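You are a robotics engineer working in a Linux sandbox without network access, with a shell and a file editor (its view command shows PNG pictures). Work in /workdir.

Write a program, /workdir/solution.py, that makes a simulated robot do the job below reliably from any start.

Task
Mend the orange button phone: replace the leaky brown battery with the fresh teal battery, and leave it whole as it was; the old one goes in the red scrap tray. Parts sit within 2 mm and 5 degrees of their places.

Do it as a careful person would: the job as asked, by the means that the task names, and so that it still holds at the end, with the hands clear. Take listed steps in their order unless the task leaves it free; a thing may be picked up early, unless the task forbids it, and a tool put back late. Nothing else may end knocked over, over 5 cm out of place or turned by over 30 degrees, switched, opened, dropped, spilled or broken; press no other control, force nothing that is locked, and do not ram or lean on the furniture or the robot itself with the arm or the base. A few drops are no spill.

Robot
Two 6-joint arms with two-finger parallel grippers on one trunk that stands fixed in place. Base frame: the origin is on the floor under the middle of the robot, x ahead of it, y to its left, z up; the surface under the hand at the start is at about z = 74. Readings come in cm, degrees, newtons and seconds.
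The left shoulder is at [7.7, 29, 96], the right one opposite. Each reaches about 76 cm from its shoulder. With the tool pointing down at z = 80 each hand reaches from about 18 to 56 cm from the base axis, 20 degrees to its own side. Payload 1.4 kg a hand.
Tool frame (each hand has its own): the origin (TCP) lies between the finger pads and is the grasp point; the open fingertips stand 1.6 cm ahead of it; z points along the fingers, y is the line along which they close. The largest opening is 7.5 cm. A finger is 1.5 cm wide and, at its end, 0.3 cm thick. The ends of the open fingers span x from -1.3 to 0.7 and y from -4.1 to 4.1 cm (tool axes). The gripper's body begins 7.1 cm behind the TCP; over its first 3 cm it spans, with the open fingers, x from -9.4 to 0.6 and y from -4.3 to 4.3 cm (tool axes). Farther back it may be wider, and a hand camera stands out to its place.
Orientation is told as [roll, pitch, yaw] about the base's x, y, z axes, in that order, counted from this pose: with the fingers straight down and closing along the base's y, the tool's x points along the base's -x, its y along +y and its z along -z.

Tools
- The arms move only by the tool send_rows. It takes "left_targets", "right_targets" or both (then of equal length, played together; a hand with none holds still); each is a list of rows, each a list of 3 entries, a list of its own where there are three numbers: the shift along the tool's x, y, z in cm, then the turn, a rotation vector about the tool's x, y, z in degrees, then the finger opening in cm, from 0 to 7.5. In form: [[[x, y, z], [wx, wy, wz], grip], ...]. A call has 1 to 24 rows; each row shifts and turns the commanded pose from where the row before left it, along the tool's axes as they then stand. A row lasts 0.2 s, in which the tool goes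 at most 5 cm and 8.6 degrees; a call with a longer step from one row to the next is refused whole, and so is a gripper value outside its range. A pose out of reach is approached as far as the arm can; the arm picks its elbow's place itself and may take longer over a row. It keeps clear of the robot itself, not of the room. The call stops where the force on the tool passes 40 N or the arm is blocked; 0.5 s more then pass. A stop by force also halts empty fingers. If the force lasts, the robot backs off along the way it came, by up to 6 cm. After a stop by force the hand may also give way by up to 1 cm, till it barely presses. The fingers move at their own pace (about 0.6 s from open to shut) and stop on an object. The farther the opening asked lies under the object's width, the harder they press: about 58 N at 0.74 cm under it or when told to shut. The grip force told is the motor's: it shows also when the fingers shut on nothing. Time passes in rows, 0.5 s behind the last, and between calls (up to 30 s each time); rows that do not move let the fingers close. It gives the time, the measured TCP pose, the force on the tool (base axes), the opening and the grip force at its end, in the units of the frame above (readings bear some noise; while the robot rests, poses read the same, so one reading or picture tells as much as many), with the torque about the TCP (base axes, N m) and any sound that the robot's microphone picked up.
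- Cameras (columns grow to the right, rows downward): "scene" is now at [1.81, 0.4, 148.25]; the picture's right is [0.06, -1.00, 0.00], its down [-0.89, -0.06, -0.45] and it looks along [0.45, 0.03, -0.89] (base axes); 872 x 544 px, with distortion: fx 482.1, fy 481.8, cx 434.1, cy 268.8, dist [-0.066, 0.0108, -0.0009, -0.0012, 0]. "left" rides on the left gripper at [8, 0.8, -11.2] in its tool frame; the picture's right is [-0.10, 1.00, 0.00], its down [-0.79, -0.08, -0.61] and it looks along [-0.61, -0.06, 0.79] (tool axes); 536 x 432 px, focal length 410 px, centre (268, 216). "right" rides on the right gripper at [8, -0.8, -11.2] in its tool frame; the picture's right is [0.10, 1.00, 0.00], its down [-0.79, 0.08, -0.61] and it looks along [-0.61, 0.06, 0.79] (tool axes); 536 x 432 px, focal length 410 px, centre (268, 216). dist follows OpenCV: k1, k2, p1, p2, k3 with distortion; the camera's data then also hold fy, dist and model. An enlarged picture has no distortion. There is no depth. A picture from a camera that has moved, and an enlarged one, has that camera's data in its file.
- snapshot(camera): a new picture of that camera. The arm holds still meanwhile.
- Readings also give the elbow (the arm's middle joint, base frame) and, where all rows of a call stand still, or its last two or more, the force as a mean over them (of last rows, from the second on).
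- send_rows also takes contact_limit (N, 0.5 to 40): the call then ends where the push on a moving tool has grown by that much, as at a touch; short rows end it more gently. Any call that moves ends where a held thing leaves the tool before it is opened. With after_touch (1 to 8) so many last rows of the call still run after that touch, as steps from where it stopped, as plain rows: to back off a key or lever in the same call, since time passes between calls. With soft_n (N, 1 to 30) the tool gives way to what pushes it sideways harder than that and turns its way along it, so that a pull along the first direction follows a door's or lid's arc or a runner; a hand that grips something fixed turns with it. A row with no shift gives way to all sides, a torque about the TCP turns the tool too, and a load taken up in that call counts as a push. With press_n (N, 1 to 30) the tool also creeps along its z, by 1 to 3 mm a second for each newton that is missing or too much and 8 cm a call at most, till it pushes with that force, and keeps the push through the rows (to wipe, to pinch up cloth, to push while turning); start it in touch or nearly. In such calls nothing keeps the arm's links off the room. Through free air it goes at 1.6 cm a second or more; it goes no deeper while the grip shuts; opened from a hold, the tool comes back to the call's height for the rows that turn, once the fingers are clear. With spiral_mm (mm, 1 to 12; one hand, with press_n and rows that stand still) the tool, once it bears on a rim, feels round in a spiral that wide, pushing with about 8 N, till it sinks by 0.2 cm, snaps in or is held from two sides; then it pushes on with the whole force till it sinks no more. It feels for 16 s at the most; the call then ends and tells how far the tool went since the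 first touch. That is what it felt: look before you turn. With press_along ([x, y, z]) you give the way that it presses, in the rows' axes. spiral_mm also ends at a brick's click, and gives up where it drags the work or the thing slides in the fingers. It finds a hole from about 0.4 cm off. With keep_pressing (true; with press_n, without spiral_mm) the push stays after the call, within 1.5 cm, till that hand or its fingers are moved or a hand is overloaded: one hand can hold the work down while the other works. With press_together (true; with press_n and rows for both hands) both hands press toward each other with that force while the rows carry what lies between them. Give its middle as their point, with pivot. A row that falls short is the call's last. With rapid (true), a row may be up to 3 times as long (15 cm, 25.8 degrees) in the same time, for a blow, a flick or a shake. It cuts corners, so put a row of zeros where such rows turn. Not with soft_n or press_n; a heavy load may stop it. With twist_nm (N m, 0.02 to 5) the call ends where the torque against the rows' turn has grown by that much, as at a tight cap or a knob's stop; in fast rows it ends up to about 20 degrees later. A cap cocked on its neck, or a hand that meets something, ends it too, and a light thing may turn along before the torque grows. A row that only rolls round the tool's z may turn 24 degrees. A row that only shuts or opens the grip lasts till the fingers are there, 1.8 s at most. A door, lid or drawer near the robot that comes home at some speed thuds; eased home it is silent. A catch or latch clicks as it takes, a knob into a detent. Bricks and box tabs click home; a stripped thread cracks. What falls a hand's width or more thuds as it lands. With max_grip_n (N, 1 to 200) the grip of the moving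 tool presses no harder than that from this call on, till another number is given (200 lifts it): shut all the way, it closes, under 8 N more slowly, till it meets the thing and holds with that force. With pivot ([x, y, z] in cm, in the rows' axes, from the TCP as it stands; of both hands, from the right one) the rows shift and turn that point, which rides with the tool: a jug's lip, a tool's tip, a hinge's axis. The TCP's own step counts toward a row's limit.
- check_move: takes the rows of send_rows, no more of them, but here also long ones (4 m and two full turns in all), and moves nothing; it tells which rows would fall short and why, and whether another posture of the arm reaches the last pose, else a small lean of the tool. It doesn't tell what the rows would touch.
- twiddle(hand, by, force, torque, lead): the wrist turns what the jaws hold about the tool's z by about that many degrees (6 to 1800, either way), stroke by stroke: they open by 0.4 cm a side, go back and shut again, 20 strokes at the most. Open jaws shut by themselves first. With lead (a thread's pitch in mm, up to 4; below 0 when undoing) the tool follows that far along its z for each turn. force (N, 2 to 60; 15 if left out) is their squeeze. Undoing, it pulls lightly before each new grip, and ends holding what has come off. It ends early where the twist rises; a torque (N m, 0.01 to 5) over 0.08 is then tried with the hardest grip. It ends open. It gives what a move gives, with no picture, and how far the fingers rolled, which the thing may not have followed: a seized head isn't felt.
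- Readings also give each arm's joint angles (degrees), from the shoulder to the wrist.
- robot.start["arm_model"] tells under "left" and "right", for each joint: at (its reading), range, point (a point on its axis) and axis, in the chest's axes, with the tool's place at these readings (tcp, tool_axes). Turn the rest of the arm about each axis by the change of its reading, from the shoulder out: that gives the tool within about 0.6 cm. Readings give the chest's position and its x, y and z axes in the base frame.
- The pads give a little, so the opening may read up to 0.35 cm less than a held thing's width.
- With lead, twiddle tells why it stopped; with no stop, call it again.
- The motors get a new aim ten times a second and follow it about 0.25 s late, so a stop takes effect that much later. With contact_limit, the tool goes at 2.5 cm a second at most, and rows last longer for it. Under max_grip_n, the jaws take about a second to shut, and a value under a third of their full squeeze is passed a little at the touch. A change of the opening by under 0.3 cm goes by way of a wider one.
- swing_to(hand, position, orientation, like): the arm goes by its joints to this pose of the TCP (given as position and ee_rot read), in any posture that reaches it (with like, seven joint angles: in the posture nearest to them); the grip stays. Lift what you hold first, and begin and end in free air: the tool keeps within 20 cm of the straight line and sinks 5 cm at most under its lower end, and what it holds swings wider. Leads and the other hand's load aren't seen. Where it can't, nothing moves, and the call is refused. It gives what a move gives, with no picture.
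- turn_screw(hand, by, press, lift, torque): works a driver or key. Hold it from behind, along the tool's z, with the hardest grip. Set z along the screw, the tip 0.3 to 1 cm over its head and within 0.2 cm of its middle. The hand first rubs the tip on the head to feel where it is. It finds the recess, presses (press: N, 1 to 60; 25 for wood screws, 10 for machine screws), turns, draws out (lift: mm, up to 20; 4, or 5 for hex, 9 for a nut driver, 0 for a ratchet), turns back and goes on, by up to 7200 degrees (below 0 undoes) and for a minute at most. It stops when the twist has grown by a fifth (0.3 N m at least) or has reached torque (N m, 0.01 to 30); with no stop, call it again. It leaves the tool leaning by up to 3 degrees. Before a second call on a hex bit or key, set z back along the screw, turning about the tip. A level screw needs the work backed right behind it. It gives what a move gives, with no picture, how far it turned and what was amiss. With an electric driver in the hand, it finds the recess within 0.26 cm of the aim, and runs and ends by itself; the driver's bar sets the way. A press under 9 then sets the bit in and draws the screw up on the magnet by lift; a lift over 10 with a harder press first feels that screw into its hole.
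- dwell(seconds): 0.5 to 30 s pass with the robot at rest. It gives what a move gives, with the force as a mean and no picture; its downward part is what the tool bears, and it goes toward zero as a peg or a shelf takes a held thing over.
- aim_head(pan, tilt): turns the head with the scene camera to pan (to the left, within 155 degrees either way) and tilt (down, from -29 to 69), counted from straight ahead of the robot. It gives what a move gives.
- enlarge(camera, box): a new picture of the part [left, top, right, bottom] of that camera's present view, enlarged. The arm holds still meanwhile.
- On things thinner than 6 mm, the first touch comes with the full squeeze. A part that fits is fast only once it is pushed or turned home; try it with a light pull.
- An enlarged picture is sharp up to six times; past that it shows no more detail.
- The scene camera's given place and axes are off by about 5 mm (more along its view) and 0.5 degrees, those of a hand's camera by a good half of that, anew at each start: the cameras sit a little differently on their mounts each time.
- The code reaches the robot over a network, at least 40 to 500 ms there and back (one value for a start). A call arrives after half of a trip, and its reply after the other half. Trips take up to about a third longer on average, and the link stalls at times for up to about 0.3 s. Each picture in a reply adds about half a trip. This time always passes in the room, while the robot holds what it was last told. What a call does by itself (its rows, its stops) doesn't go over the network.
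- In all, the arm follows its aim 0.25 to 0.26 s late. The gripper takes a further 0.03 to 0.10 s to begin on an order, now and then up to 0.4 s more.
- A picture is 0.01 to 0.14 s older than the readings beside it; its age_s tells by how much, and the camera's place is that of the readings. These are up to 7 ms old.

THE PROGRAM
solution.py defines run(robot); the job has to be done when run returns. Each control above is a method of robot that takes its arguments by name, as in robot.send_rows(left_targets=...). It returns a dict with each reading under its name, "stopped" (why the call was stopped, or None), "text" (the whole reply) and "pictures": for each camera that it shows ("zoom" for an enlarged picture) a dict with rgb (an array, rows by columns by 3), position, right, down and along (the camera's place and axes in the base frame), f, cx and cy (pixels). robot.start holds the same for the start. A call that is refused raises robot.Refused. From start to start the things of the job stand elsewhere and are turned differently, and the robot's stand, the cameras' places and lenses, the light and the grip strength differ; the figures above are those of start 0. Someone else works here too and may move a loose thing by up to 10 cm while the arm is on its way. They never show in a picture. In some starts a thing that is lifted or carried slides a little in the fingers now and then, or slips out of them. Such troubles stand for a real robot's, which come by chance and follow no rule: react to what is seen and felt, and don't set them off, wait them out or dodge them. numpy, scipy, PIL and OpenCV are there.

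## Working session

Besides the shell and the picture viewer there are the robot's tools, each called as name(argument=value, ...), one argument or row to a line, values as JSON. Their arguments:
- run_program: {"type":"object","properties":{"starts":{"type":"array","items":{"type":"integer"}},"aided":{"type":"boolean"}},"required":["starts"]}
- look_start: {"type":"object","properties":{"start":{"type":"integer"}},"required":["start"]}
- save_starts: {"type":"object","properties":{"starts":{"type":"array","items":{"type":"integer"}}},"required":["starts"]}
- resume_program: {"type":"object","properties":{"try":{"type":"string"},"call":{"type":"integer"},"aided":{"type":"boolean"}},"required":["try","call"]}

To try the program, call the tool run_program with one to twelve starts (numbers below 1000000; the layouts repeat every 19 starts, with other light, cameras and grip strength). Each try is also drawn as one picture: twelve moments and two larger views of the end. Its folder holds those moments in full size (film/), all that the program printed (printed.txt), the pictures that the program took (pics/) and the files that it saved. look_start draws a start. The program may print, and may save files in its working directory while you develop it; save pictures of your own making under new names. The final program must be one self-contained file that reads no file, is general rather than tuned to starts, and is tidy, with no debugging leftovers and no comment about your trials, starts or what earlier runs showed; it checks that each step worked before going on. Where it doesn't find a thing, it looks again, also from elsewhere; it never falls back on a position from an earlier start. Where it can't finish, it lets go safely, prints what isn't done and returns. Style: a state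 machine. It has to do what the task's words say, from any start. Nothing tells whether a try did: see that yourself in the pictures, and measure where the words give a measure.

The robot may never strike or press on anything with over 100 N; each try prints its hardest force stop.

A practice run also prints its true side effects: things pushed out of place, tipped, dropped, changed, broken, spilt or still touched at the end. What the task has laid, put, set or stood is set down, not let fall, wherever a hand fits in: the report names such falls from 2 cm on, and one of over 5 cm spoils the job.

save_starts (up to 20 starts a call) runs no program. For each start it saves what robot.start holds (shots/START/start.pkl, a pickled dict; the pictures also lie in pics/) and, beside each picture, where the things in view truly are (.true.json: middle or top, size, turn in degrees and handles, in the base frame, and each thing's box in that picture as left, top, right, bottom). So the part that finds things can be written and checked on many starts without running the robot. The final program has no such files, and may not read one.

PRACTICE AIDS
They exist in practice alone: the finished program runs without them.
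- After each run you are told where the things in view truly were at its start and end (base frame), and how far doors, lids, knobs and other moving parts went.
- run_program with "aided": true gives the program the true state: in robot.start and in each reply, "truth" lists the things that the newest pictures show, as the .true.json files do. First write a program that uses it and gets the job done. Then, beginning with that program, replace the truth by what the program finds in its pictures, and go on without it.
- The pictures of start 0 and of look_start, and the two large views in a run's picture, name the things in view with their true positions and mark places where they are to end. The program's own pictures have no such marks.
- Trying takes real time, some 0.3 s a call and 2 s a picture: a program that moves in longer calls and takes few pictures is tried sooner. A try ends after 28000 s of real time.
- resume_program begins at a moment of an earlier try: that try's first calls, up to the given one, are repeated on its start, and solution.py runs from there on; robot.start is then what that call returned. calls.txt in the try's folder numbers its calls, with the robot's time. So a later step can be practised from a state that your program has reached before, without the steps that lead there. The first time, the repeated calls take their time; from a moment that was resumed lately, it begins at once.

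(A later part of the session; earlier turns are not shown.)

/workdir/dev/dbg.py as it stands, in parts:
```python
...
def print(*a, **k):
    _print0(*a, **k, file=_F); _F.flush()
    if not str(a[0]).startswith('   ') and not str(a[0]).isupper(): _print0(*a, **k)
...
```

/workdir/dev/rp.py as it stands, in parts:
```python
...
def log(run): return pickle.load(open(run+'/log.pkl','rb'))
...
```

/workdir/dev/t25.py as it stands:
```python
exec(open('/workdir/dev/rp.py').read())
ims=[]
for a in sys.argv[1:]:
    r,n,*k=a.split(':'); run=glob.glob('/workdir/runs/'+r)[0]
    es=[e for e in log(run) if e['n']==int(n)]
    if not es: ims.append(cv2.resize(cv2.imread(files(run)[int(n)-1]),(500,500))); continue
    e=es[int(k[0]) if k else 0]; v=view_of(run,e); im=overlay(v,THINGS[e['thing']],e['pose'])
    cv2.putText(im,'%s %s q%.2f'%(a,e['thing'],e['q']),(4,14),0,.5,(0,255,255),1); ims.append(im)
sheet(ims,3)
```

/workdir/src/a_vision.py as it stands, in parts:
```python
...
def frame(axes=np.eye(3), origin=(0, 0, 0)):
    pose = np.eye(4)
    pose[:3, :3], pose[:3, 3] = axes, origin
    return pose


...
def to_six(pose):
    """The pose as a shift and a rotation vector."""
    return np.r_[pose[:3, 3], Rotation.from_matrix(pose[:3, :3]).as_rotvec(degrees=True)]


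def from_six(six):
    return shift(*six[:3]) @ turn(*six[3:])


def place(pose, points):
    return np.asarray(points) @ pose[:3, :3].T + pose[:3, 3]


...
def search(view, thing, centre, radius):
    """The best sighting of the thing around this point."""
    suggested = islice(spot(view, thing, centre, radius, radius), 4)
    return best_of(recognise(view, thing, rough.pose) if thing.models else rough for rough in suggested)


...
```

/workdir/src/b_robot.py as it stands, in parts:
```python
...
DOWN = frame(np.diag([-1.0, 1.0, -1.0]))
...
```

run_program(
  starts=[44,51,52,53,56,68,59,66],
  aided=true,
)

```text
start 44: the program ran to its end; ended at 232 s after 199 calls; force stops 0; side effects: none; picture: runs/030_start44/film.png
truly, at the start (base frame, cm): orange button phone middle [41.1, -11.3, 75.3], turned -71.0 degrees; fresh teal battery middle [49.3, -21.3, 75.6], turned -81.0 degrees; orange battery cover middle [39.4, -11.9, 75.7], turned -71.0 degrees; scrap top [33.2, 10.1, 74.4], turned -92.0 degrees; red scrap tray middle [33.2, 10.1, 75.5], turned -92.0 degrees; blue repair pad middle [45.4, -15.6, 74.6], turned -81.0 degrees; battery leaflet middle [73.1, -18.0, 87.3], turned -96.0 degrees
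truly, at the end (base frame, cm): orange button phone middle [40.9, -11.9, 75.3], turned -71.0 degrees; fresh teal battery middle [39.5, -12.3, 75.6], turned -71.0 degrees; orange battery cover middle [39.2, -12.4, 75.7], turned -72.0 degrees; leaky brown battery middle [34.8, 10.1, 74.7], turned -89.0 degrees; scrap top [33.2, 10.1, 74.4], turned -92.0 degrees; red scrap tray middle [33.2, 10.1, 75.5], turned -92.0 degrees; blue repair pad middle [45.4, -15.6, 74.6], turned -81.0 degrees
The phone has its fresh battery and is closed; the old battery is in the scrap tray.
pictures 84

start 51: the program ran to its end; ended at 433 s after 390 calls; force stops 0; side effects: none; picture: runs/030_start51/film.png
truly, at the start (base frame, cm): orange button phone middle [43.5, 9.7, 75.3], turned -76.0 degrees; fresh teal battery middle [45.6, -1.4, 75.6], turned -87.0 degrees; orange battery cover middle [41.7, 9.2, 75.7], turned -76.0 degrees; scrap top [23.7, 26.4, 74.4], turned -87.0 degrees; red scrap tray middle [23.7, 26.4, 75.5], turned -87.0 degrees; blue repair pad middle [42.3, 4.6, 74.6], turned -87.0 degrees; battery leaflet middle [67.4, -11.3, 87.3], turned -90.0 degrees
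truly, at the end (base frame, cm): orange button phone middle [46.2, 12.2, 75.3], turned -78.0 degrees; orange battery cover middle [44.4, 11.8, 75.7], turned -78.0 degrees; leaky brown battery middle [24.8, 26.0, 74.7], turned -88.0 degrees; scrap top [23.7, 26.4, 74.4], turned -87.0 degrees; red scrap tray middle [23.7, 26.4, 75.5], turned -87.0 degrees; blue repair pad middle [42.4, 4.6, 74.6], turned -87.0 degrees
  trouble: the fresh battery does not go into its place
  trouble: the fresh battery has moved
The phone has its fresh battery and is closed; the old battery is in the scrap tray.
pictures 168

start 52: the program ran to its end; ended at 256 s after 213 calls; force stops 0; side effects: none; picture: runs/030_start52/film.png
truly, at the start (base frame, cm): orange button phone middle [34.5, -15.7, 75.3], turned -84.0 degrees; fresh teal battery middle [39.6, -26.2, 75.6], turned -98.0 degrees; orange battery cover middle [32.8, -15.9, 75.7], turned -84.0 degrees; scrap top [35.6, 10.1, 74.4], turned -84.0 degrees; red scrap tray middle [35.6, 10.1, 75.5], turned -84.0 degrees; blue repair pad middle [37.5, -19.6, 74.6], turned -98.0 degrees; battery leaflet middle [62.9, -25.4, 87.3], turned -88.0 degrees
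truly, at the end (base frame, cm): orange button phone middle [33.7, -16.1, 75.3], turned -85.0 degrees; fresh teal battery middle [32.3, -16.3, 75.6], turned -85.0 degrees; orange battery cover middle [31.9, -16.3, 75.7], turned -85.0 degrees; leaky brown battery middle [36.3, 10.6, 74.7], turned -136.0 degrees; scrap top [35.6, 10.1, 74.4], turned -84.0 degrees; blue repair pad middle [37.5, -19.7, 74.6], turned -98.0 degrees; red scrap tray middle [35.6, 10.1, 75.5], turned -84.0 degrees; battery leaflet middle [62.9, -25.4, 87.3], turned -88.0 degrees
The phone has its fresh battery and is closed; the old battery is in the scrap tray.
pictures 96

start 53: the program ran to its end; ended at 457 s after 366 calls; force stops 0; side effects: none; picture: runs/030_start53/film.png
truly, at the start (base frame, cm): orange button phone middle [40.7, -4.9, 75.3], turned -104.0 degrees; fresh teal battery middle [39.6, -15.9, 75.6], turned -103.0 degrees; orange battery cover middle [39.0, -4.5, 75.7], turned -104.0 degrees; scrap top [28.8, 18.3, 74.4], turned -67.0 degrees; blue repair pad middle [38.1, -9.1, 74.6], turned -103.0 degrees; red scrap tray middle [28.8, 18.3, 75.5], turned -67.0 degrees; battery leaflet middle [65.6, -21.7, 87.3], turned -88.0 degrees
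truly, at the end (base frame, cm): orange button phone middle [39.8, -3.7, 75.3], turned -105.0 degrees; orange battery cover middle [38.1, -3.3, 75.7], turned -105.0 degrees; leaky brown battery middle [30.4, 17.8, 74.7], turned -90.0 degrees; scrap top [28.8, 18.3, 74.4], turned -67.0 degrees; red scrap tray middle [28.8, 18.3, 75.5], turned -67.0 degrees; blue repair pad middle [38.1, -9.1, 74.6], turned -103.0 degrees; battery leaflet middle [65.6, -21.7, 87.3], turned -88.0 degrees
  trouble: the cover does not come off
  trouble: the right hand does not see the open phone
  trouble: the cover has moved
The phone has its fresh battery and is closed; the old battery is in the scrap tray.
pictures 172

start 56: the program ran to its end; ended at 327 s after 215 calls; force stops 0; side effects: none; picture: runs/030_start56/film.png
truly, at the start (base frame, cm): orange button phone middle [41.6, -17.7, 75.3], turned -97.0 degrees; fresh teal battery middle [41.4, -25.3, 75.6], turned -107.0 degrees; orange battery cover middle [39.8, -17.5, 75.7], turned -97.0 degrees; scrap top [35.8, 16.0, 74.4], turned -72.0 degrees; red scrap tray middle [35.8, 16.0, 75.5], turned -72.0 degrees; blue repair pad middle [40.4, -18.5, 74.6], turned -107.0 degrees; battery leaflet middle [68.1, -9.5, 87.3], turned -94.0 degrees
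truly, at the end (base frame, cm): orange button phone middle [41.9, -17.4, 75.3], turned -96.0 degrees; orange battery cover middle [40.1, -17.2, 75.7], turned -96.0 degrees; leaky brown battery middle [35.7, 17.4, 74.7], turned -41.0 degrees; scrap top [35.7, 15.9, 74.4], turned -72.0 degrees; red scrap tray middle [35.7, 15.9, 75.5], turned -72.0 degrees; blue repair pad middle [40.4, -18.4, 74.6], turned -107.0 degrees
The phone has its fresh battery and is closed; the old battery is in the scrap tray.
pictures 93

start 68: the program ran to its end; ended at 302 s after 223 calls; force stops 0; side effects: none; picture: runs/030_start68/film.png
truly, at the start (base frame, cm): orange button phone middle [42.0, -8.7, 75.3], turned -114.0 degrees; fresh teal battery middle [41.6, -16.2, 75.6], turned -105.0 degrees; orange battery cover middle [40.4, -8.0, 75.7], turned -114.0 degrees; blue repair pad middle [40.3, -9.5, 74.6], turned -105.0 degrees; red scrap tray middle [40.6, 16.3, 75.5], turned -84.0 degrees; battery leaflet middle [66.7, -10.3, 87.3], turned -92.0 degrees
truly, at the end (base frame, cm): orange button phone middle [41.7, -7.9, 75.3], turned -115.0 degrees; orange battery cover middle [40.0, -7.2, 75.7], turned -115.0 degrees; leaky brown battery middle [42.2, 17.3, 74.7], turned -87.0 degrees; scrap top [40.6, 16.3, 74.4], turned -84.0 degrees; red scrap tray middle [40.6, 16.3, 75.5], turned -84.0 degrees; blue repair pad middle [40.3, -9.4, 74.6], turned -105.0 degrees
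The phone has its fresh battery and is closed; the old battery is in the scrap tray.
pictures 94

start 59: the program ran to its end; ended at 237 s after 206 calls; force stops 0; side effects: none; picture: runs/030_start59/film.png
truly, at the start (base frame, cm): orange button phone middle [42.8, -2.8, 75.3], turned -113.0 degrees; fresh teal battery middle [46.6, -13.8, 75.6], turned -98.0 degrees; orange battery cover middle [41.2, -2.1, 75.7], turned -113.0 degrees; scrap top [56.4, 14.7, 74.4], turned -77.0 degrees; blue repair pad middle [44.5, -7.2, 74.6], turned -98.0 degrees; red scrap tray middle [56.4, 14.7, 75.5], turned -77.0 degrees
truly, at the end (base frame, cm): orange button phone middle [42.3, -1.6, 75.3], turned -113.0 degrees; orange battery cover middle [40.7, -0.9, 75.7], turned -113.0 degrees; leaky brown battery middle [58.3, 15.4, 74.7], turned -92.0 degrees; scrap top [56.4, 14.7, 74.4], turned -77.0 degrees; blue repair pad middle [44.5, -7.2, 74.6], turned -98.0 degrees; red scrap tray middle [56.4, 14.7, 75.5], turned -77.0 degrees
The phone has its fresh battery and is closed; the old battery is in the scrap tray.
pictures 84

start 66: the program ran to its end; ended at 268 s after 236 calls; force stops 0; side effects: none; picture: runs/030_start66/film.png
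truly, at the start (base frame, cm): orange button phone middle [38.0, -1.7, 75.3], turned -85.0 degrees; fresh teal battery middle [45.1, -8.6, 75.6], turned -75.0 degrees; orange battery cover middle [36.2, -1.9, 75.7], turned -85.0 degrees; scrap top [25.4, 19.5, 74.4], turned -71.0 degrees; red scrap tray middle [25.4, 19.5, 75.5], turned -71.0 degrees; blue repair pad middle [40.6, -3.4, 74.6], turned -75.0 degrees; battery leaflet middle [68.6, -6.1, 87.3], turned -84.0 degrees
truly, at the end (base frame, cm): orange button phone middle [38.4, -2.6, 75.3], turned -88.0 degrees; orange battery cover middle [36.6, -2.7, 75.7], turned -89.0 degrees; leaky brown battery middle [25.1, 19.8, 74.7], turned -89.0 degrees; scrap top [25.4, 19.5, 74.4], turned -71.0 degrees; red scrap tray middle [25.4, 19.5, 75.5], turned -71.0 degrees; blue repair pad middle [40.7, -3.4, 74.6], turned -75.0 degrees
The phone has its fresh battery and is closed; the old battery is in the scrap tray.
pictures 97
```

```bash
cd /workdir; cat > dev/sum.py <<'E'
import sys,re,glob,numpy as np
runs=sorted(sum((glob.glob('/workdir/runs/%s*'%a) for a in sys.argv[1:]),[]),key=lambda r:(r.split('/')[-1][:3],int(r.split('start')[1])))
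AB=dict(PREPARE='P',SURVEY='s',LIFT_COVER='LIFT',TAKE_PART='take',PUT_ASIDE='aside',SCRAP_OLD='SCRAP',SEAT_FRESH='FRESH',SEAT_COVER='COVER',FASTEN_COVER='FAST',INSPECT='I',RECOVER='REC',GIVE_UP='GIVEUP')
for r in runs:
    out=[];cur=None;T={};chk=[];fm=0;ph=[]
    for l in open(r+'/log.txt'):
        l=l.rstrip()
        if l in AB: cur=[AB[l],0,'']; out.append(cur)
        elif ' nudge<' in l or '<nudge<' in l: cur[1]+=1
        if 'heard' in l: cur[2]+='('+','.join(re.findall(r"heard: ([^']*)",l))+')'
        if 'leant' in l: cur[2]+='{LEANT}'
        if 'out of reach' in l and 'trouble' not in l: cur[2]+='{REACH}'
        if 'lift_off<seat' in l and not cur[2].endswith('^'): cur[2]+='^'
        if l.startswith('  trouble'): cur[2]+='[!'+l[11:60]+']'
        m=re.match(r'\s+TRUE (.*?) \[(.*?)\] (\S+) (\S+)',l)
        if m:
            T[m[1]]=(np.array(eval(m[2])),float(m[3]),float(m[4]))
            if m[1]=='orange button phone': ph.append(T[m[1]][0])
        m=re.search(r' F \[(.*?)\]',l)
        if m: fm=max(fm,np.linalg.norm(eval(m[1])))
        if 'ERR' in l and 'check_battery' in l: chk.append(np.array(l.split('[')[1].split(']')[0].split(),float))
    s=int(r.split('start')[1])
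    print('%s L%d:'%(r.split('/')[-1],s%19),' '.join(a+(str(n) if n else '')+x for a,n,x in out if a not in 'Ps' or x),'| F%.0f'%fm,'ph%.1f'%np.linalg.norm(ph[-1]-ph[0]) if ph else '')
E
python3 dev/sum.py 030; awk '/^SEAT_FRESH/{f++} f==1{print}' runs/030_start51/log.txt | grep -E "ERR.*seat<|R t|L t" | sed -E 's/by \[[^]]*\]//' | cut -c1-150 | grep -v has_moved | head -70
```

```text
030_start44 L6: LIFT3(pop) aside take4 SCRAP take2 FRESH7 take2 COVER3 FAST4(snap) I | F10 ph0.6
030_start51 L13: LIFT7(pop) aside take4 SCRAP take3 FRESH36^[!the fresh battery does not go into its place] REC aside take1[!the fresh battery has moved] REC take2 FRESH11 take2 COVER5 FAST4(snap) I | F11 ph3.7
030_start52 L14: LIFT3(pop) aside take3 SCRAP take2 FRESH10 take4 COVER4 FAST3(snap) I | F11 ph0.9
030_start53 L15: LIFT4[!the cover does not come off] REC(pop) take3 aside take4 SCRAP take2 FRESH5[!the right hand does not see the open phone] REC take3 FRESH6 take1[!the cover has moved] REC take3 aside take4 COVER7(snap) FAST I | F9 ph1.5
030_start56 L18: LIFT9(pop) aside take2 SCRAP take3 FRESH8 take3 COVER4 FAST3(snap) I | F10 ph0.4
030_start59 L2: LIFT3(pop) aside take5 SCRAP take3 FRESH7 take2 COVER4 FAST4(snap) I | F10 ph1.3
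030_start66 L9: LIFT6(pop) aside take2 SCRAP take3 FRESH10 take2 COVER8 FAST4(snap) I | F10 ph1.0
030_start68 L11: LIFT4(pop) aside take4 SCRAP take3 FRESH8 take2 COVER4 FAST4(snap) I | F10 ph0.9
      R t166 move<go<carry n5  -> [45.36, -0.88, 79.45] [3.1, -25.0, 3.4] F [0.1, 0.1, -0.7] w 3.31  
      R t168 move<go<carry n8  -> [41.61, 9.91, 80.02] [2.4, -25.2, 14.1] F [-1.3, -2.5, -0.5] w 3.31  
   ERR [ 0.14 -0.06  2.43 -0.32 -0.96 -0.54] seat<seat_fresh<step
      R t170 move<nudge<seat n5  -> [41.61, 10.02, 78.72] [3.1, -24.5, 14.5] F [-0.2, 0.3, 0.4] w 3.31  
   ERR [-0.03  0.22  1.11  0.23  0.65  0.17] seat<seat_fresh<step
      R t172 move<nudge<seat n3  -> [41.46, 9.81, 78.11] [2.6, -24.7, 14.6] F [1.8, 0.9, -0.3] w 3.31  
   ERR [-0.19 -0.05  0.53 -0.43  0.93 -0.02] seat<seat_fresh<step
      R t173 move<nudge<seat n3  -> [41.61, 9.89, 78.56] [3.0, -25.7, 14.8] F [1.5, 1.1, -1.0] w 3.31  
   ERR [-0.01  0.01  0.99 -0.18 -0.15  0.29] seat<seat_fresh<step
      R t174 move<nudge<seat n4  -> [41.63, 9.88, 78.34] [3.4, -25.7, 14.1] F [-0.2, -0.1, 0.3] w 3.31  
   ERR [-0.07  0.05  0.83  0.08 -0.2  -0.16] seat<seat_fresh<step
      R t176 move<nudge<seat n3  -> [41.62, 9.82, 78.07] [3.3, -25.6, 14.1] F [-0.7, -1.2, 0.5] w 3.31  
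   ERR [-0.08  0.03  0.55 -0.08  0.03 -0.17] seat<seat_fresh<step
      R t177 move<nudge<seat n3  -> [41.76, 9.86, 77.97] [3.3, -25.7, 14.6] F [-1.4, 0.0, 0.3] w 3.31  
   ERR [-0.05  0.04  0.45 -0.18 -0.06  0.25] seat<seat_fresh<step
      R t179 move<nudge<seat n3  -> [41.84, 9.93, 77.95] [3.5, -25.7, 14.3] F [-1.7, -2.2, 2.2] w 3.31  
   ERR [-0.05  0.04  0.44 -0.09 -0.13  0.25] seat<seat_fresh<step
      R t180 move<nudge<seat n3  -> [42.11, 10.22, 77.96] [3.8, -26.1, 14.0] F [-0.8, 1.8, 3.0] w 3.31  
   ERR [-0.06  0.05  0.44  0.14 -0.49  0.39] seat<seat_fresh<step
      R t182 move<nudge<seat n3  -> [42.12, 10.26, 77.93] [4.1, -26.0, 13.5] F [-1.5, -0.8, 4.4] w 3.31  
   ERR [-0.06  0.05  0.45  0.34 -0.5   0.27] seat<seat_fresh<step
      R t183 move<nudge<seat n3  -> [42.36, 10.4, 77.89] [3.8, -26.1, 13.5] F [-1.4, -0.9, 4.5] w 3.31  
   ERR [-0.06  0.05  0.44  0.06 -0.65  0.44] seat<seat_fresh<step
      R t184 move<nudge<seat n3  -> [42.38, 10.48, 77.86] [4.1, -25.7, 13.0] F [-2.8, -0.3, 5.5] w 3.31  
   ERR [-0.06  0.06  0.44  0.3  -0.26  0.36] seat<seat_fresh<step
      R t186 move<lift_off<seat n4  -> [42.3, 10.27, 77.99] [3.8, -24.8, 13.0] F [0.2, 1.5, 1.7] w 3.31  
      R t187 move<lift_off<seat n3  -> [42.19, 10.03, 78.11] [3.4, -24.2, 13.0] F [0.1, 0.0, -0.8] w 3.31  
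      R t188 move<lift_off<seat n3  -> [42.07, 9.8, 78.63] [2.9, -23.6, 13.1] F [-0.3, 0.4, -0.7] w 3.31  
      R t190 move<lift_off<seat n3  -> [42.09, 9.79, 79.58] [2.9, -23.5, 13.0] F [0.5, 0.8, -1.1] w 3.31  
   ERR [-0.35 -0.52  1.97 -0.89  1.67 -1.04] seat<seat_fresh<step
      R t191 move<nudge<seat n5  -> [42.23, 10.62, 78.97] [4.0, -25.4, 13.6] F [0.1, -0.1, 0.3] w 3.31  
   ERR [ 0.19  0.04  1.38  0.08 -0.12 -0.21] seat<seat_fresh<step
      R t193 move<nudge<seat n3  -> [42.11, 10.55, 78.46] [3.9, -25.2, 13.7] F [0.2, 0.2, 1.1] w 3.31  
   ERR [-0.01  0.02  0.92  0.04  0.21 -0.13] seat<seat_fresh<step
      R t194 move<nudge<seat n3  -> [42.11, 10.49, 78.05] [3.9, -25.6, 13.9] F [0.0, 0.1, 0.1] w 3.31  
   ERR [-0.04 -0.02  0.49  0.09 -0.06  0.19] seat<seat_fresh<step
      R t196 move<nudge<seat n3  -> [42.18, 10.61, 78.01] [4.0, -25.6, 13.9] F [-0.6, -0.7, 0.5] w 3.31  
   ERR [-0.04  0.02  0.47  0.16 -0.07  0.45] seat<seat_fresh<step
      R t197 move<nudge<seat n3  -> [42.27, 10.77, 77.96] [3.8, -26.0, 13.4] F [-0.8, -2.1, 1.8] w 3.31  
   ERR [-0.06  0.03  0.46  0.05 -0.49  0.32] seat<seat_fresh<step
      R t198 move<nudge<seat n3  -> [42.48, 10.74, 77.95] [3.9, -25.8, 13.1] F [-2.0, -1.5, 1.0] w 3.31  
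   ERR [-0.06  0.04  0.46  0.12 -0.37  0.46] seat<seat_fresh<step
      R t200 move<nudge<seat n3  -> [42.67, 10.89, 77.93] [4.3, -25.8, 12.6] F [-1.5, -2.1, 1.9] w 3.31  
   ERR [-0.07  0.04  0.46  0.45 -0.42  0.39] seat<seat_fresh<step
      R t201 move<nudge<seat n3  -> [42.85, 11.05, 77.93] [4.0, -25.6, 12.3] F [-1.6, -1.8, 0.7] w 3.31  
   ERR [-0.07  0.06  0.45  0.17 -0.22  0.42] seat<seat_fresh<step
      R t203 move<lift_off<seat n4  -> [42.67, 10.83, 78.06] [3.5, -24.9, 12.3] F [-1.2, -1.6, 0.0] w 3.31  
      R t204 move<lift_off<seat n3  -> [42.51, 10.56, 78.23] [3.0, -24.2, 12.6] F [0.3, 1.3, -0.8] w 3.31  
      R t205 move<lift_off<seat n3  -> [42.3, 10.57, 79.0] [2.7, -23.8, 12.7] F [-2.6, -3.5, -0.3] w 3.31  
   ERR [-0.42 -0.35  1.45 -1.09  1.44 -0.62] seat<seat_fresh<step
      R t207 move<nudge<seat n4  -> [42.68, 10.94, 78.61] [4.1, -25.4, 12.6] F [1.4, 1.2, 0.1] w 3.31  
   ERR [-0.   -0.01  1.01  0.18  0.01 -0.18] seat<seat_fresh<step
      R t208 move<nudge<seat n4  -> [42.66, 11.0, 78.34] [4.1, -25.7, 12.8] F [1.5, 2.0, -0.7] w 3.31  
   ERR [ 0.04 -0.02  0.72  0.24 -0.24  0.1 ] seat<seat_fresh<step
      R t210 move<nudge<seat n3  -> [42.71, 11.07, 78.15] [4.1, -25.6, 12.9] F [-0.1, -0.8, 0.6] w 3.31  
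   ERR [ 0.05  0.03  0.58  0.27 -0.19  0.26] seat<seat_fresh<step
      R t211 move<nudge<seat n3  -> [42.65, 11.12, 78.03] [3.8, -25.6, 12.6] F [-1.5, -0.6, 0.3] w 3.31  
   ERR [-0.08  0.02  0.47 -0.   -0.1   0.1 ] seat<seat_fresh<step
      R t212 move<nudge<seat n3  -> [42.88, 11.14, 77.98] [4.1, -25.7, 12.4] F [-3.0, -1.8, 1.0] w 3.31  
   ERR [-0.08  0.04  0.47  0.27 -0.28  0.14] seat<seat_fresh<step
      R t214 move<nudge<seat n3  -> [42.96, 11.28, 77.97] [3.7, -25.6, 12.5] F [-1.7, -1.2, 2.9] w 3.31  
   ERR [-0.08  0.07  0.46 -0.08 -0.15  0.09] seat<seat_fresh<step
      R t215 move<nudge<seat n3  -> [43.06, 11.37, 77.93] [3.9, -25.8, 12.4] F [-1.1, 0.0, 3.7] w 3.31  
   ERR [-0.08  0.07  0.44  0.07 -0.41  0.32] seat<seat_fresh<step
      R t216 move<nudge<seat n3  -> [43.16, 11.41, 77.9] [3.8, -25.5, 12.2] F [-2.5, -1.2, 5.1] w 3.31  
   ERR [-0.08  0.07  0.44 -0.05 -0.09  0.38] seat<seat_fresh<step
      R t218 move<nudge<seat n3  -> [43.39, 11.61, 77.91] [4.4, -26.1, 11.9] F [0.4, -0.4, 5.7] w 3.31  
   ERR [-0.09  0.07  0.44  0.44 -0.73  0.64] seat<seat_fresh<step
      R t220 move<lift_off<seat n4  -> [43.41, 11.49, 78.08] [4.3, -25.8, 11.8] F [1.7, 3.3, 0.2] w 3.31  
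      R t221 move<lift_off<seat n3  -> [43.22, 11.13, 78.42] [3.5, -24.8, 11.9] F [-2.2, -2.8, 0.4] w 3.31  
```

```bash
cd /workdir; cat > dev/rel.py <<'E'
"""true pose of a part relative to the phone beside the measured error"""
import sys,re,numpy as np
run,part,state,k=sys.argv[1:5]; T={}; n=0; on=False; pic=0
home={'fresh':(-1.44,0,.3),'cover':(-1.8,0,.4)}[part]; name={'fresh':'fresh teal battery','cover':'orange battery cover'}[part]
import glob
for l in open(glob.glob('/workdir/runs/'+run)[0]+'/log.txt'):
    if re.match('[A-Z_]+$',l.strip()) and not l.startswith(' '):
        n+=l.strip()==state; on=(l.strip()==state or on and l.strip()=='FASTEN_COVER') and n==int(k)
    m=re.match(r'\s+TRUE (.*?) \[(.*?)\] (\S+) (\S+)',l)
    if m: T[m[1]]=(np.array(eval(m[2])),float(m[3]),float(m[4]))
    m=re.match(r'\s+#(\d+)',l)
    if m: pic=m[1]
    if on and 'ERR' in l and re.search(r'\] (seat|cover_error)<',l):
        p,a,t=T['orange button phone']; d=T[name][0]-p; c,s=np.cos(np.radians(a)),np.sin(np.radians(a))
        print('#'+pic,l.split('ERR')[1].split(']')[0]+']','true',np.round(np.array([c*d[0]+s*d[1],-s*d[0]+c*d[1],d[2]])-home,2),T[name][1]-a,T[name][2],'phone',p,t)
E
python3 dev/rel.py 030_start51 fresh SEAT_FRESH 1 | head -18;  python3 dev/rel.py 030_start51 fresh SEAT_FRESH 2
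```

```text
#55  [ 0.14 -0.06  2.43 -0.32 -0.96 -0.54] true [ 0.08 -0.07  2.4 ] -1.0 2.0 phone [43.4  9.5 75.3] 0.0
#56  [-0.03  0.22  1.11  0.23  0.65  0.17] true [-0.06  0.17  1.1 ] 0.0 2.0 phone [43.4  9.5 75.3] 0.0
#57  [-0.19 -0.05  0.53 -0.43  0.93 -0.02] true [-0.11 -0.03  0.4 ] 0.0 2.0 phone [43.3  9.4 75.3] 0.0
#58  [-0.01  0.01  0.99 -0.18 -0.15  0.29] true [0.11 0.02 0.9 ] 0.0 1.0 phone [43.3  9.4 75.3] 0.0
#59  [-0.07  0.05  0.83  0.08 -0.2  -0.16] true [0.01 0.05 0.7 ] 0.0 1.0 phone [43.3  9.4 75.3] 0.0
#60  [-0.08  0.03  0.55 -0.08  0.03 -0.17] true [0.01 0.05 0.4 ] 0.0 1.0 phone [43.3  9.4 75.3] 0.0
#61  [-0.05  0.04  0.45 -0.18 -0.06  0.25] true [-0.02 -0.05  0.4 ] 0.0 1.0 phone [43.4  9.5 75.3] 0.0
#62  [-0.05  0.04  0.44 -0.09 -0.13  0.25] true [ 0.08 -0.07  0.3 ] 0.0 1.0 phone [43.5  9.6 75.3] 0.0
#63  [-0.06  0.05  0.44  0.14 -0.49  0.39] true [0.01 0.05 0.3 ] 0.0 1.0 phone [43.8  9.8 75.3] 0.0
#64  [-0.06  0.05  0.45  0.34 -0.5   0.27] true [0.03 0.14 0.3 ] 0.0 1.0 phone [43.8  9.8 75.3] 0.0
#65  [-0.06  0.05  0.44  0.06 -0.65  0.44] true [0.01 0.02 0.3 ] 1.0 1.0 phone [44.1 10.  75.3] 0.0
#66  [-0.06  0.06  0.44  0.3  -0.26  0.36] true [0.01 0.02 0.3 ] 0.0 0.0 phone [44.1 10.1 75.3] 0.0
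#67  [-0.35 -0.52  1.97 -0.89  1.67 -1.04] true [-0.33 -0.49  1.9 ] -1.0 2.0 phone [43.9 10.  75.3] 0.0
#68  [ 0.19  0.04  1.38  0.08 -0.12 -0.21] true [ 0.2 -0.   1.3] -1.0 0.0 phone [43.9 10.  75.3] 0.0
#69  [-0.01  0.02  0.92  0.04  0.21 -0.13] true [0.11 0.02 0.8 ] 0.0 0.0 phone [43.9 10.  75.3] 0.0
#70  [-0.04 -0.02  0.49  0.09 -0.06  0.19] true [ 0.08 -0.07  0.4 ] 0.0 0.0 phone [43.9 10.  75.3] 0.0
#71  [-0.04  0.02  0.47  0.16 -0.07  0.45] true [0.11 0.   0.4 ] 1.0 0.0 phone [44.  10.1 75.3] 0.0
#72  [-0.06  0.03  0.46  0.05 -0.49  0.32] true [0.01 0.02 0.4 ] 0.0 1.0 phone [44.2 10.2 75.3] 0.0
#125  [-0.06  0.11  2.53 -0.21  0.08  0.05] true [-0.17  0.14  2.5 ] 0.0 1.0 phone [45.5 11.7 75.3] 0.0
#126  [-0.1   0.31  1.06  0.17  0.75 -0.07] true [-0.03  0.31  1.  ] 0.0 1.0 phone [45.5 11.7 75.3] 0.0
#127  [-0.14 -0.04  0.56 -0.33  0.57 -0.39] true [-0.11 -0.08  0.4 ] 0.0 1.0 phone [45.4 11.7 75.3] 0.0
#128  [-0.04  0.03  0.86  0.03 -0.16 -0.01] true [ 0.01 -0.    0.7 ] 0.0 1.0 phone [45.4 11.7 75.3] 0.0
#129  [ 0.11  0.08  0.85  0.3  -0.33 -0.03] true [0.13 0.07 0.7 ] 0.0 0.0 phone [45.4 11.7 75.3] 0.0
#130  [ 0.05 -0.02  0.62 -0.03 -0.1   0.24] true [ 0.11 -0.02  0.5 ] 1.0 1.0 phone [45.4 11.7 75.3] 0.0
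#131  [-0.1  -0.13  0.26 -0.36 -0.06  0.15] true [-0.01 -0.1   0.1 ] 0.0 1.0 phone [45.5 11.7 75.3] 0.0
#132  [-0.08 -0.02  0.27  0.11 -0.24  0.14] true [ 0.01 -0.    0.2 ] 0.0 0.0 phone [45.6 11.8 75.3] 0.0
#133  [-0.09  0.    0.27  0.25 -0.4   0.18] true [ 0.01 -0.    0.2 ] 0.0 0.0 phone [45.7 11.9 75.3] 0.0
#134  [-0.09  0.02  0.27  0.22 -0.31  0.26] true [0.03 0.1  0.1 ] 0.0 0.0 phone [45.8 12.  75.3] 0.0
#135  [-0.09  0.03  0.25  0.09 -0.44  0.24] true [ 0.01 -0.    0.1 ] 0.0 0.0 phone [46.  12.2 75.3] 0.0
#136  [-0.09  0.03  0.25  0.08 -0.33  0.29] true [ 0.01 -0.    0.1 ] 0.0 0.0 phone [46.  12.3 75.3] 0.0
```

```bash
cd /workdir; python3 dev/t25.py 030_start51:64:0 030_start51:64:1 030_start51:135:0; for s in 030_start51 028_start45 030_start44 030_start59; do echo $s; awk '/^TAKE_PART/{buf=""} {buf=buf"\n"$0} /^SEAT_FRESH/{print buf; buf=""}' runs/$s/log.txt | grep -E "ERR.*align|clasp" | grep -v has_moved | tail -8| sed -E 's/by \[[^]]*\]//' | cut -c1-170; done
```

```text
030_start51
   ERR [-0.01 -0.06 -0.11 -0.19 -0.    0.15] align<straddle<take_part
   ERR [-0.08 -0.09 -0.02 -0.22  0.18  0.18] align<straddle<take_part
      R t164 jaws<clasp<take_part n6  -> [45.42, -0.9, 77.37] [3.0, -25.3, 3.3] F [-0.7, -0.8, 0.7] w 3.31  
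    #51 follow fresh battery q0.86 [45.73 -0.82 76.25  2.79 -0.42  4.67] look<clasp<take_part
   ERR [ 0.29  0.18  0.22 -0.04 -0.06  0.15] align<straddle<take_part
   ERR [ 0.1   0.05 -0.03  0.03 -0.15  0.06] align<straddle<take_part
      R t331 jaws<clasp<take_part n6  -> [43.6, -18.12, 75.97] [1.9, -27.0, 14.7] F [-1.9, -0.9, 3.1] w 3.33  
    #121 follow fresh battery q0.96 [ 43.7  -18.05  74.63   1.98  -1.65  15.43] look<clasp<take_part
028_start45
   ERR [ 0.36 -0.05  0.15  0.14 -0.19 -0.52] align<straddle<take_part
   ERR [ 0.01 -0.12 -0.08 -0.11  0.04 -0.3 ] align<straddle<take_part
   ERR [-0.01 -0.01  0.07  0.03 -0.18  0.17] align<straddle<take_part
      R t166 jaws<clasp<take_part n6  -> [46.08, -13.77, 77.05] [0.5, -13.4, -23.3] F [-0.7, -0.2, -0.2] w 3.3  
    #47 follow fresh battery q1.00 [ 46.04 -13.75  75.81   0.25  -1.51 -23.34] look<clasp<take_part
030_start44
   ERR [ 0.13 -0.04  0.1  -0.35 -0.71  0.1 ] align<straddle<take_part
   ERR [-0.08  0.03 -0.09  0.25  0.28 -0.05] align<straddle<take_part
      R t154 jaws<clasp<take_part n6  -> [49.69, -21.24, 76.87] [2.1, -12.1, 7.1] F [-2.8, -0.3, 2.6] w 3.3  
    #44 follow fresh battery q1.00 [ 49.51 -21.23  75.75   1.77  -0.14   7.5 ] look<clasp<take_part
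030_start59
   ERR [ 0.38  0.12  0.4   0.11 -0.42 -0.52] align<straddle<take_part
   ERR [-0.06 -0.07 -0.2   0.01  0.31  0.14] align<straddle<take_part
   ERR [-0.08  0.03 -0.03 -0.15 -0.11  0.3 ] align<straddle<take_part
      R t156 jaws<clasp<take_part n6  -> [46.78, -13.72, 77.0] [-0.1, -12.1, -4.1] F [-2.3, -1.1, 0.6] w 3.33  
    #44 follow fresh battery q1.00 [ 46.71 -13.72  75.77   0.08   0.09  -4.49] look<clasp<take_part
```

View /workdir/v/m.jpg

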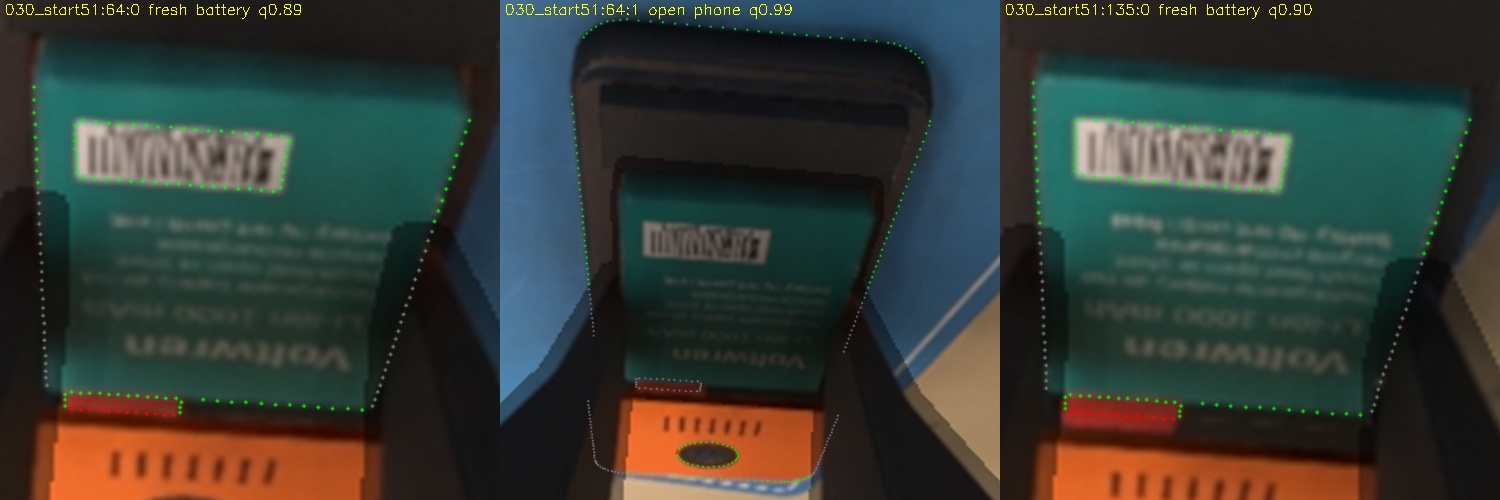

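```bash
cd /workdir; awk '/^TAKE_PART/{buf=""} {buf=buf"\n"$0} /^SEAT_FRESH/{print buf; exit}' runs/030_start51/log.txt | grep -v has_moved | tail -17| sed -E 's/by \[[^]]*\]//' | cut -c1-170
cat > dev/t37.py <<'E'
exec(open('/workdir/dev/rp.py').read())
import re
# finger depth beside the part: before clasp, after clasp, and the height where seating ended
for run in sorted(glob.glob('runs/02[78]_*')+glob.glob('runs/03*')):
    if not os.path.exists(run+'/log.txt'): continue
    pose=None; last=None; o=[]
    for l in open(run+'/log.txt'):
        m=re.match(r'\s+([LR]) t\d+ (\S+) n\d+ by \[.*?\] -> \[(.*?)\] \[(.*?)\]',l)
        if m: pose=frame(Rotation.from_euler('xyz',eval(m[4]),degrees=True).as_matrix(),eval(m[3]))@DOWN
        m=re.match(r'\s+#\d+ follow fresh battery q(\S+) \[(.*?)\] (\S+)',l)
        if m:
            h=inv(from_six(np.array(m[2].split(),float)))@pose; d=-place(h,[[.55,0,1.6],[-.3,0,1.6]])[:,2].min()
            if 'clasp' in m[3]: o+=['| pitch %.0f before %.2f after %.2f'%(-to_six(h@DOWN)[4],last,d)]
            if 'carry' in m[3]: o+=['%.2f'%d]
            last=d
        if 'ERR' in l and 'seat<seat_fresh' in l and 'has_moved' not in l: hgt=l.split('[')[1].split(']')[0].split()[:3]
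        if 'release<seat_fresh' in l: o+=['end',*hgt]
    print(run[5:],*o)
E
python3 dev/t37.py
```

```text
      R t155 move<go<hover n20  -> [41.54, 9.33, 82.2] [0.9, -24.8, 14.1] F [-3.5, -5.1, 0.6] w 5.92  
    #46 follow open phone q1.00 [43.12 10.48 76.74  2.33 -0.06 15.77] seek<hover<take_part
      R t156 move<go<hover n5  -> [45.83, -1.02, 81.32] [-0.9, -25.0, 3.7] F [2.7, 1.1, -0.7] w 5.92  
    #47 follow fresh battery q1.00 [45.71 -0.63 76.24  2.69 -0.49  4.23] seek<hover<take_part
      R t158 move<nudge<align n6  -> [45.64, -0.73, 79.1] [3.3, -25.7, 2.7] F [-0.5, 0.8, 0.3] w 4.41  
    #48 follow fresh battery q1.00 [45.75 -0.75 76.23  2.79 -0.46  4.37] track<align<straddle
   ERR [ 0.1   0.17  0.38  0.2  -0.19 -0.25] align<straddle<take_part
      R t160 move<nudge<align n4  -> [45.55, -0.95, 78.57] [2.9, -25.6, 3.3] F [-0.9, -1.2, 0.2] w 4.41  
    #49 follow fresh battery q1.00 [45.74 -0.75 76.2   2.83 -0.51  4.39] track<align<straddle
   ERR [-0.01 -0.06 -0.11 -0.19 -0.    0.15] align<straddle<take_part
      R t161 move<nudge<align n4  -> [45.42, -0.89, 77.54] [2.9, -25.4, 3.4] F [-0.1, 0.4, 0.6] w 4.41  
    #50 follow fresh battery q0.99 [45.68 -0.72 76.18  2.86 -0.48  4.45] track<align<straddle
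   ERR [-0.08 -0.09 -0.02 -0.22  0.18  0.18] align<straddle<take_part
      R t164 jaws<clasp<take_part n6  -> [45.42, -0.9, 77.37] [3.0, -25.3, 3.3] F [-0.7, -0.8, 0.7] w 3.31  
        TRUE fresh teal battery [45.6, -1.5, 75.6] 3.0 1 [75.3, 75.9]
    #51 follow fresh battery q0.86 [45.73 -0.82 76.25  2.79 -0.42  4.67] look<clasp<take_part
SEAT_FRESH
027_start38 | pitch 0 before 0.21 after 0.35 0.38 0.41 0.41 end 0.05 0.03 0.09
027_start39 | pitch 0 before 0.35 after 0.43 0.43 0.47 0.47 end -0.04 0.02 0.23
027_start40
027_start41 | pitch -0 before 0.40 after 0.32 0.33 0.37 0.33 end 0.03 -0.04 0.01
028_start42 | pitch -0 before 0.29 after 0.45 0.44 0.51 0.54 end -0.04 -0.03 0.25
028_start43 | pitch -0 before 0.21 after 0.31 0.32 0.36 0.37 end -0.04 -0.01 0.12
028_start44
028_start45 | pitch 12 before 0.24 after 0.44 0.43 0.45 0.45 end 0.02 0.06 0.22
028_start46 | pitch 0 before 0.26 after 0.34 0.33 0.37 0.38 end 0.05 0.06 0.05
028_start48 | pitch -0 before 0.31 after 0.49 0.51 0.58 0.60 end 0.03 0.02 0.29
028_start49 | pitch 0 before 0.25 after 0.25 0.24 0.27 0.27 end -0.02 -0.04 0.04
028_start50 | pitch -0 before 0.26 after 0.44 0.43 0.49 0.51 end 0.05 0.02 0.16
030_start44 | pitch 12 before 0.40 after 0.56 0.55 0.58 0.59 end -0.01 0.04 0.28
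030_start51 | pitch 25 before 0.31 after 0.56 0.54 0.55 0.55 0.64 0.58 | pitch 25 before 0.33 after 0.34 0.34 0.40 0.41 end -0.09 0.03 0.25
030_start52 | pitch 0 before 0.29 after 0.47 0.47 0.47 0.47 end 0.07 -0.03 0.2
030_start53 | pitch -0 before 0.23 after 0.39 0.38 0.28 0.26 end 0.05 -0. -0.03 | pitch 0 before 0.28 after 0.27 0.29 0.28 0.28 end -0.01 -0.04 0.12
030_start56 | pitch -0 before 0.32 after 0.53 0.53 0.58 0.59 end -0.04 0.06 0.33
030_start59 | pitch 12 before 0.34 after 0.45 0.44 0.48 0.49 end -0.03 0.05 0.27
030_start66 | pitch 12 before 0.28 after 0.47 0.47 0.46 0.46 end -0.05 -0.05 0.18
030_start68 | pitch -0 before 0.24 after 0.38 0.39 0.42 0.44 end -0.03 0.05 0.2
```

```bash
cd /workdir; L=runs/030_start53/log.txt; grep -v has_moved $L | sed -E 's/by \[[^]]*\]//' | cut -c1-175 > /tmp/l; grep -B3 -A22 "press<lift" /tmp/l; echo ......; grep -B16 -A3 "does not see the open" /tmp/l
```

```text
      R t39 move<nudge<align n4  -> [43.86, -6.94, 77.86] [43.2, 1.1, 7.9] F [-0.1, 0.7, 1.1] w 0.01  
    #13 follow closed phone q0.97 [40.74 -4.67 75.78  3.05 -5.02 -9.88] track<align<lift_cover
   ERR [ 0.18 -0.01  0.2  -0.21 -0.07  0.15] align<lift_cover<step
      R t43 press<lift_cover<step n12  -> [44.51, -5.7, 76.98] [49.0, 1.7, 7.6] F [-0.9, -1.3, 9.3] w 0.01  
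        TRUE orange button phone [41.1, -4.3, 75.3] -13.0 0 [74.6, 76.1]
        TRUE orange battery cover [39.3, -3.9, 75.7] -13.0 1 [75.3, 76.1]
      L t46 move<lift_cover<step n11  -> [38.92, -2.3, 77.34] [0.7, -29.0, -13.0] F [2.8, 1.5, -6.5] w 4.72  
        TRUE orange button phone [40.5, -3.5, 75.9] -12.0 6 [74.6, 77.3]
        TRUE fresh teal battery [39.6, -15.8, 75.6] -13.0 0 [75.3, 75.8]
        TRUE orange battery cover [38.8, -3.2, 76.5] -12.0 6 [75.7, 77.3]
    #14 follow cover q0.66 [ 39.19  -2.33  76.44   1.17   6.95 -12.12] look<track<cover_error
    #14 follow open phone q0.35 [ 41.11  -3.59  75.21  -0.06   3.83 -13.84] track<cover_error<lift_cover
    #14 follow open phone q0.81 [ 40.96  -2.77  75.89   0.97   9.77 -12.55] seek<track<cover_error
    #14 spot open phone []
   ERR [-0.12  0.09  0.23  0.9  -2.54  1.66] cover_error<lift_cover<step
  trouble: the cover does not come off
RECOVER
      R t50 move<lift_off<park n4  -> [44.1, -4.73, 77.07] [51.8, 3.2, 8.1] F [0.7, -0.9, 8.8] w 0.01  
        TRUE orange button phone [40.5, -3.5, 76.0] -12.0 7 [74.6, 77.3]
        TRUE orange battery cover [38.8, -3.1, 76.5] -12.0 7 [75.7, 77.3]
      R t51 move<lift_off<park n3  -> [44.4, -4.91, 77.05] [49.8, 1.6, 8.0] F [1.1, -0.3, 6.3] w 0.01  ['heard: pop']
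        TRUE orange button phone [40.5, -3.5, 75.3] -12.0 0 [74.6, 76.1]
        TRUE orange battery cover [38.9, -3.5, 77.5] -13.0 6 [76.8, 78.3]
      R t52 move<lift_off<park n3  -> [44.47, -4.97, 77.2] [48.2, 1.1, 7.9] F [2.2, 1.3, 3.7] w 0.01  
        TRUE orange battery cover [39.1, -3.9, 78.0] -13.0 5 [77.3, 78.7]
      R t53 move<lift_off<park n3  -> [44.34, -5.29, 77.3] [46.4, 1.0, 7.7] F [0.6, 1.0, 3.0] w 0.01  
......
    #87 follow open phone q1.00 [40.48 -3.4  76.22  1.81 -0.77 -9.78] track<seat<seat_fresh
   ERR [ 0.06  0.12  0.37  0.15  0.11 -0.07] seat<seat_fresh<step
      R t256 move<nudge<seat n3  -> [39.21, -3.21, 77.32] [2.8, -0.2, -10.0] F [0.1, 0.2, 1.2] w 3.31  
        TRUE fresh teal battery [39.2, -3.6, 75.6] -16.0 1 [75.3, 75.9]
    #88 follow fresh battery q0.97 [39.1  -3.13 75.94  1.68 -0.85 -9.77] look<track<seat
    #88 follow open phone q1.00 [40.46 -3.37 76.22  1.89 -0.8  -9.7 ] track<seat<seat_fresh
   ERR [ 0.05 -0.   -0.03 -0.21 -0.08 -0.08] seat<seat_fresh<step
      R t258 jaws<release<seat_fresh n3  -> [39.12, -3.22, 77.17] [2.8, -0.3, -10.0] F [-0.9, -0.6, -0.3] w 4.38  
        TRUE fresh teal battery [39.2, -3.6, 75.6] -15.0 0 [75.3, 75.8]
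      R t259 move<go<rise n4  -> [39.24, -3.26, 79.99] [2.6, -0.1, -10.0] F [-0.5, 0.3, -1.8] w 4.35  
        TRUE orange button phone [40.5, -3.9, 77.4] -15.0 22 [74.6, 80.2]
        TRUE fresh teal battery [39.3, -3.6, 78.1] -15.0 22 [76.9, 79.4]
    #89 follow open phone q0.32 [40.07 -3.24 76.33  2.06 -0.85 -9.34] track<check_battery<seat_fresh
    #89 follow open phone q0.40 [39.57 -3.47 77.03  4.51  1.5  -6.38] seek<track<check_battery
    #89 spot open phone [(0.5, array([ 41.46,  -3.37, -10.  ]))]
    #89 recognise open phone q0.63 [ 41.84  -2.82  75.87  -0.44  10.96 -12.43] best_of<search<seek
  trouble: the right hand does not see the open phone
RECOVER
      R t262 jaws<recover<step n3  -> [39.33, -3.22, 80.18] [2.8, -0.3, -10.0] F [0.0, -0.4, -0.5] w 4.83  
        TRUE orange button phone [40.2, -3.9, 75.3] -15.0 0 [74.6, 76.1]
```

```bash
cd /workdir; cat > dev/t38.py <<'E'
exec(open('/workdir/dev/rp.py').read())
import re
for run in sorted(sum((glob.glob('runs/%s*'%a) for a in sys.argv[2:]),[])):
    if not os.path.exists(run+'/log.txt'): continue
    pose=None; last=None; o=[]; zs=[]
    for l in open(run+'/log.txt'):
        m=re.match(r'\s+([LR]) t\d+ (\S+) n\d+ by \[.*?\] -> \[(.*?)\] \[(.*?)\] F \[(.*?)\] w (\S+)',l)
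        if m:
            pose=frame(Rotation.from_euler('xyz',eval(m[4]),degrees=True).as_matrix(),eval(m[3]))@DOWN; zs.append(pose[2,3]); F=eval(m[5])
            if 'release' in m[2] and 'seat_fresh' in m[2] and sys.argv[1]=='fresh': o+=['rel w',m[6],'dz %.2f'%(zs[-1]-zs[-2])]
        m=re.match(r'\s+#\d+ follow %s\D* q(\S+) \[(.*?)\] (\S+)'%sys.argv[1],l)
        if m:
            h=inv(from_six(np.array(m[2].split(),float)))@pose; d=-place(h,[[.55,0,1.6],[-.3,0,1.6]])[:,2].min()
            if 'clasp' in m[3] and last is not None: o+=['| p%.0f nudge %.2f sink %.2f before %.2f after %.2f Fz %.1f'%(-to_six(h@DOWN)[4],zs[-2]-zs[-3],zs[-1]-zs[-2],last,d,F[2])]
            last=d
    print(run[5:],*o)
E
python3 dev/t38.py old 028 030; python3 dev/t38.py fresh 028 030
```

```text
028_start42 | p-0 nudge -0.98 sink 0.01 before 0.33 after 0.33 Fz -1.0
028_start43 | p-0 nudge -0.56 sink 0.01 before 0.33 after 0.32 Fz 1.5
028_start44
028_start45 | p26 nudge -0.20 sink 0.03 before 0.24 after 0.24 Fz 0.2
028_start46 | p-0 nudge -1.17 sink -0.01 before 0.31 after 0.30 Fz -0.1
028_start48 | p0 nudge -1.16 sink 0.00 before 0.28 after 0.27 Fz 0.8
028_start49 | p12 nudge -1.21 sink -0.01 before 0.30 after 0.31 Fz -1.1
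028_start50 | p-0 nudge -0.30 sink 0.00 before 0.27 after 0.27 Fz 1.5
030_start44 | p12 nudge -0.23 sink 0.00 before 0.29 after 0.27 Fz 2.0
030_start51 | p-0 nudge -0.22 sink 0.01 before 0.25 after 0.24 Fz 1.8
030_start52 | p-0 nudge -0.89 sink 0.00 before 0.20 after 0.21 Fz 1.4
030_start53 | p12 nudge -0.23 sink 0.01 before 0.27 after 0.28 Fz 2.2
030_start56 | p25 nudge -0.93 sink -0.05 before 0.20 after 0.25 Fz 1.4
030_start59 | p25 nudge -0.39 sink 0.02 before 0.30 after 0.30 Fz 0.6
030_start66 | p0 nudge -0.97 sink -0.07 before 0.24 after 0.29 Fz 0.2
030_start68 | p25 nudge -0.40 sink 0.00 before 0.28 after 0.30 Fz 0.4
028_start42 | p-0 nudge -1.09 sink -0.12 before 0.29 after 0.45 Fz -0.4 rel w 4.11 dz 0.05
028_start43 | p-0 nudge 0.46 sink -0.10 before 0.21 after 0.31 Fz 0.2 rel w 4.13 dz 0.00
028_start44
028_start45 | p12 nudge -0.93 sink -0.21 before 0.24 after 0.44 Fz -0.2 rel w 4.11 dz 0.13
028_start46 | p0 nudge -0.75 sink -0.08 before 0.26 after 0.34 Fz 1.6 rel w 4.16 dz 0.02
028_start48 | p-0 nudge -0.15 sink -0.14 before 0.31 after 0.49 Fz 0.1 rel w 4.13 dz 0.12
028_start49 | p0 nudge -0.11 sink 0.01 before 0.25 after 0.25 Fz 0.4 rel w 4.12 dz -0.01
028_start50 | p-0 nudge -1.16 sink -0.14 before 0.26 after 0.44 Fz 0.9 rel w 4.23 dz 0.01
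030_start44 | p12 nudge -1.27 sink -0.15 before 0.40 after 0.56 Fz 2.6 rel w 4.12 dz 0.10
030_start51 | p25 nudge -1.03 sink -0.17 before 0.31 after 0.56 Fz 0.7 | p25 nudge -1.36 sink -0.01 before 0.33 after 0.34 Fz 3.1 rel w 4.11 dz 0.21
030_start52 | p0 nudge -0.98 sink -0.14 before 0.29 after 0.47 Fz 0.2 rel w 4.11 dz 0.02
030_start53 | p-0 nudge -1.11 sink -0.15 before 0.23 after 0.39 Fz 2.0 rel w 4.38 dz -0.15 | p0 nudge -0.88 sink 0.00 before 0.28 after 0.27 Fz 0.6 rel w 4.09 dz 0.01
030_start56 | p-0 nudge -0.17 sink -0.16 before 0.32 after 0.53 Fz -0.4 rel w 4.12 dz 0.01
030_start59 | p12 nudge -0.93 sink -0.07 before 0.34 after 0.45 Fz 0.6 rel w 4.12 dz -0.02
030_start66 | p12 nudge -0.95 sink -0.13 before 0.28 after 0.47 Fz 0.4 rel w 4.1 dz -0.01
030_start68 | p-0 nudge -1.12 sink -0.13 before 0.24 after 0.38 Fz 0.6 rel w 4.09 dz -0.01
```

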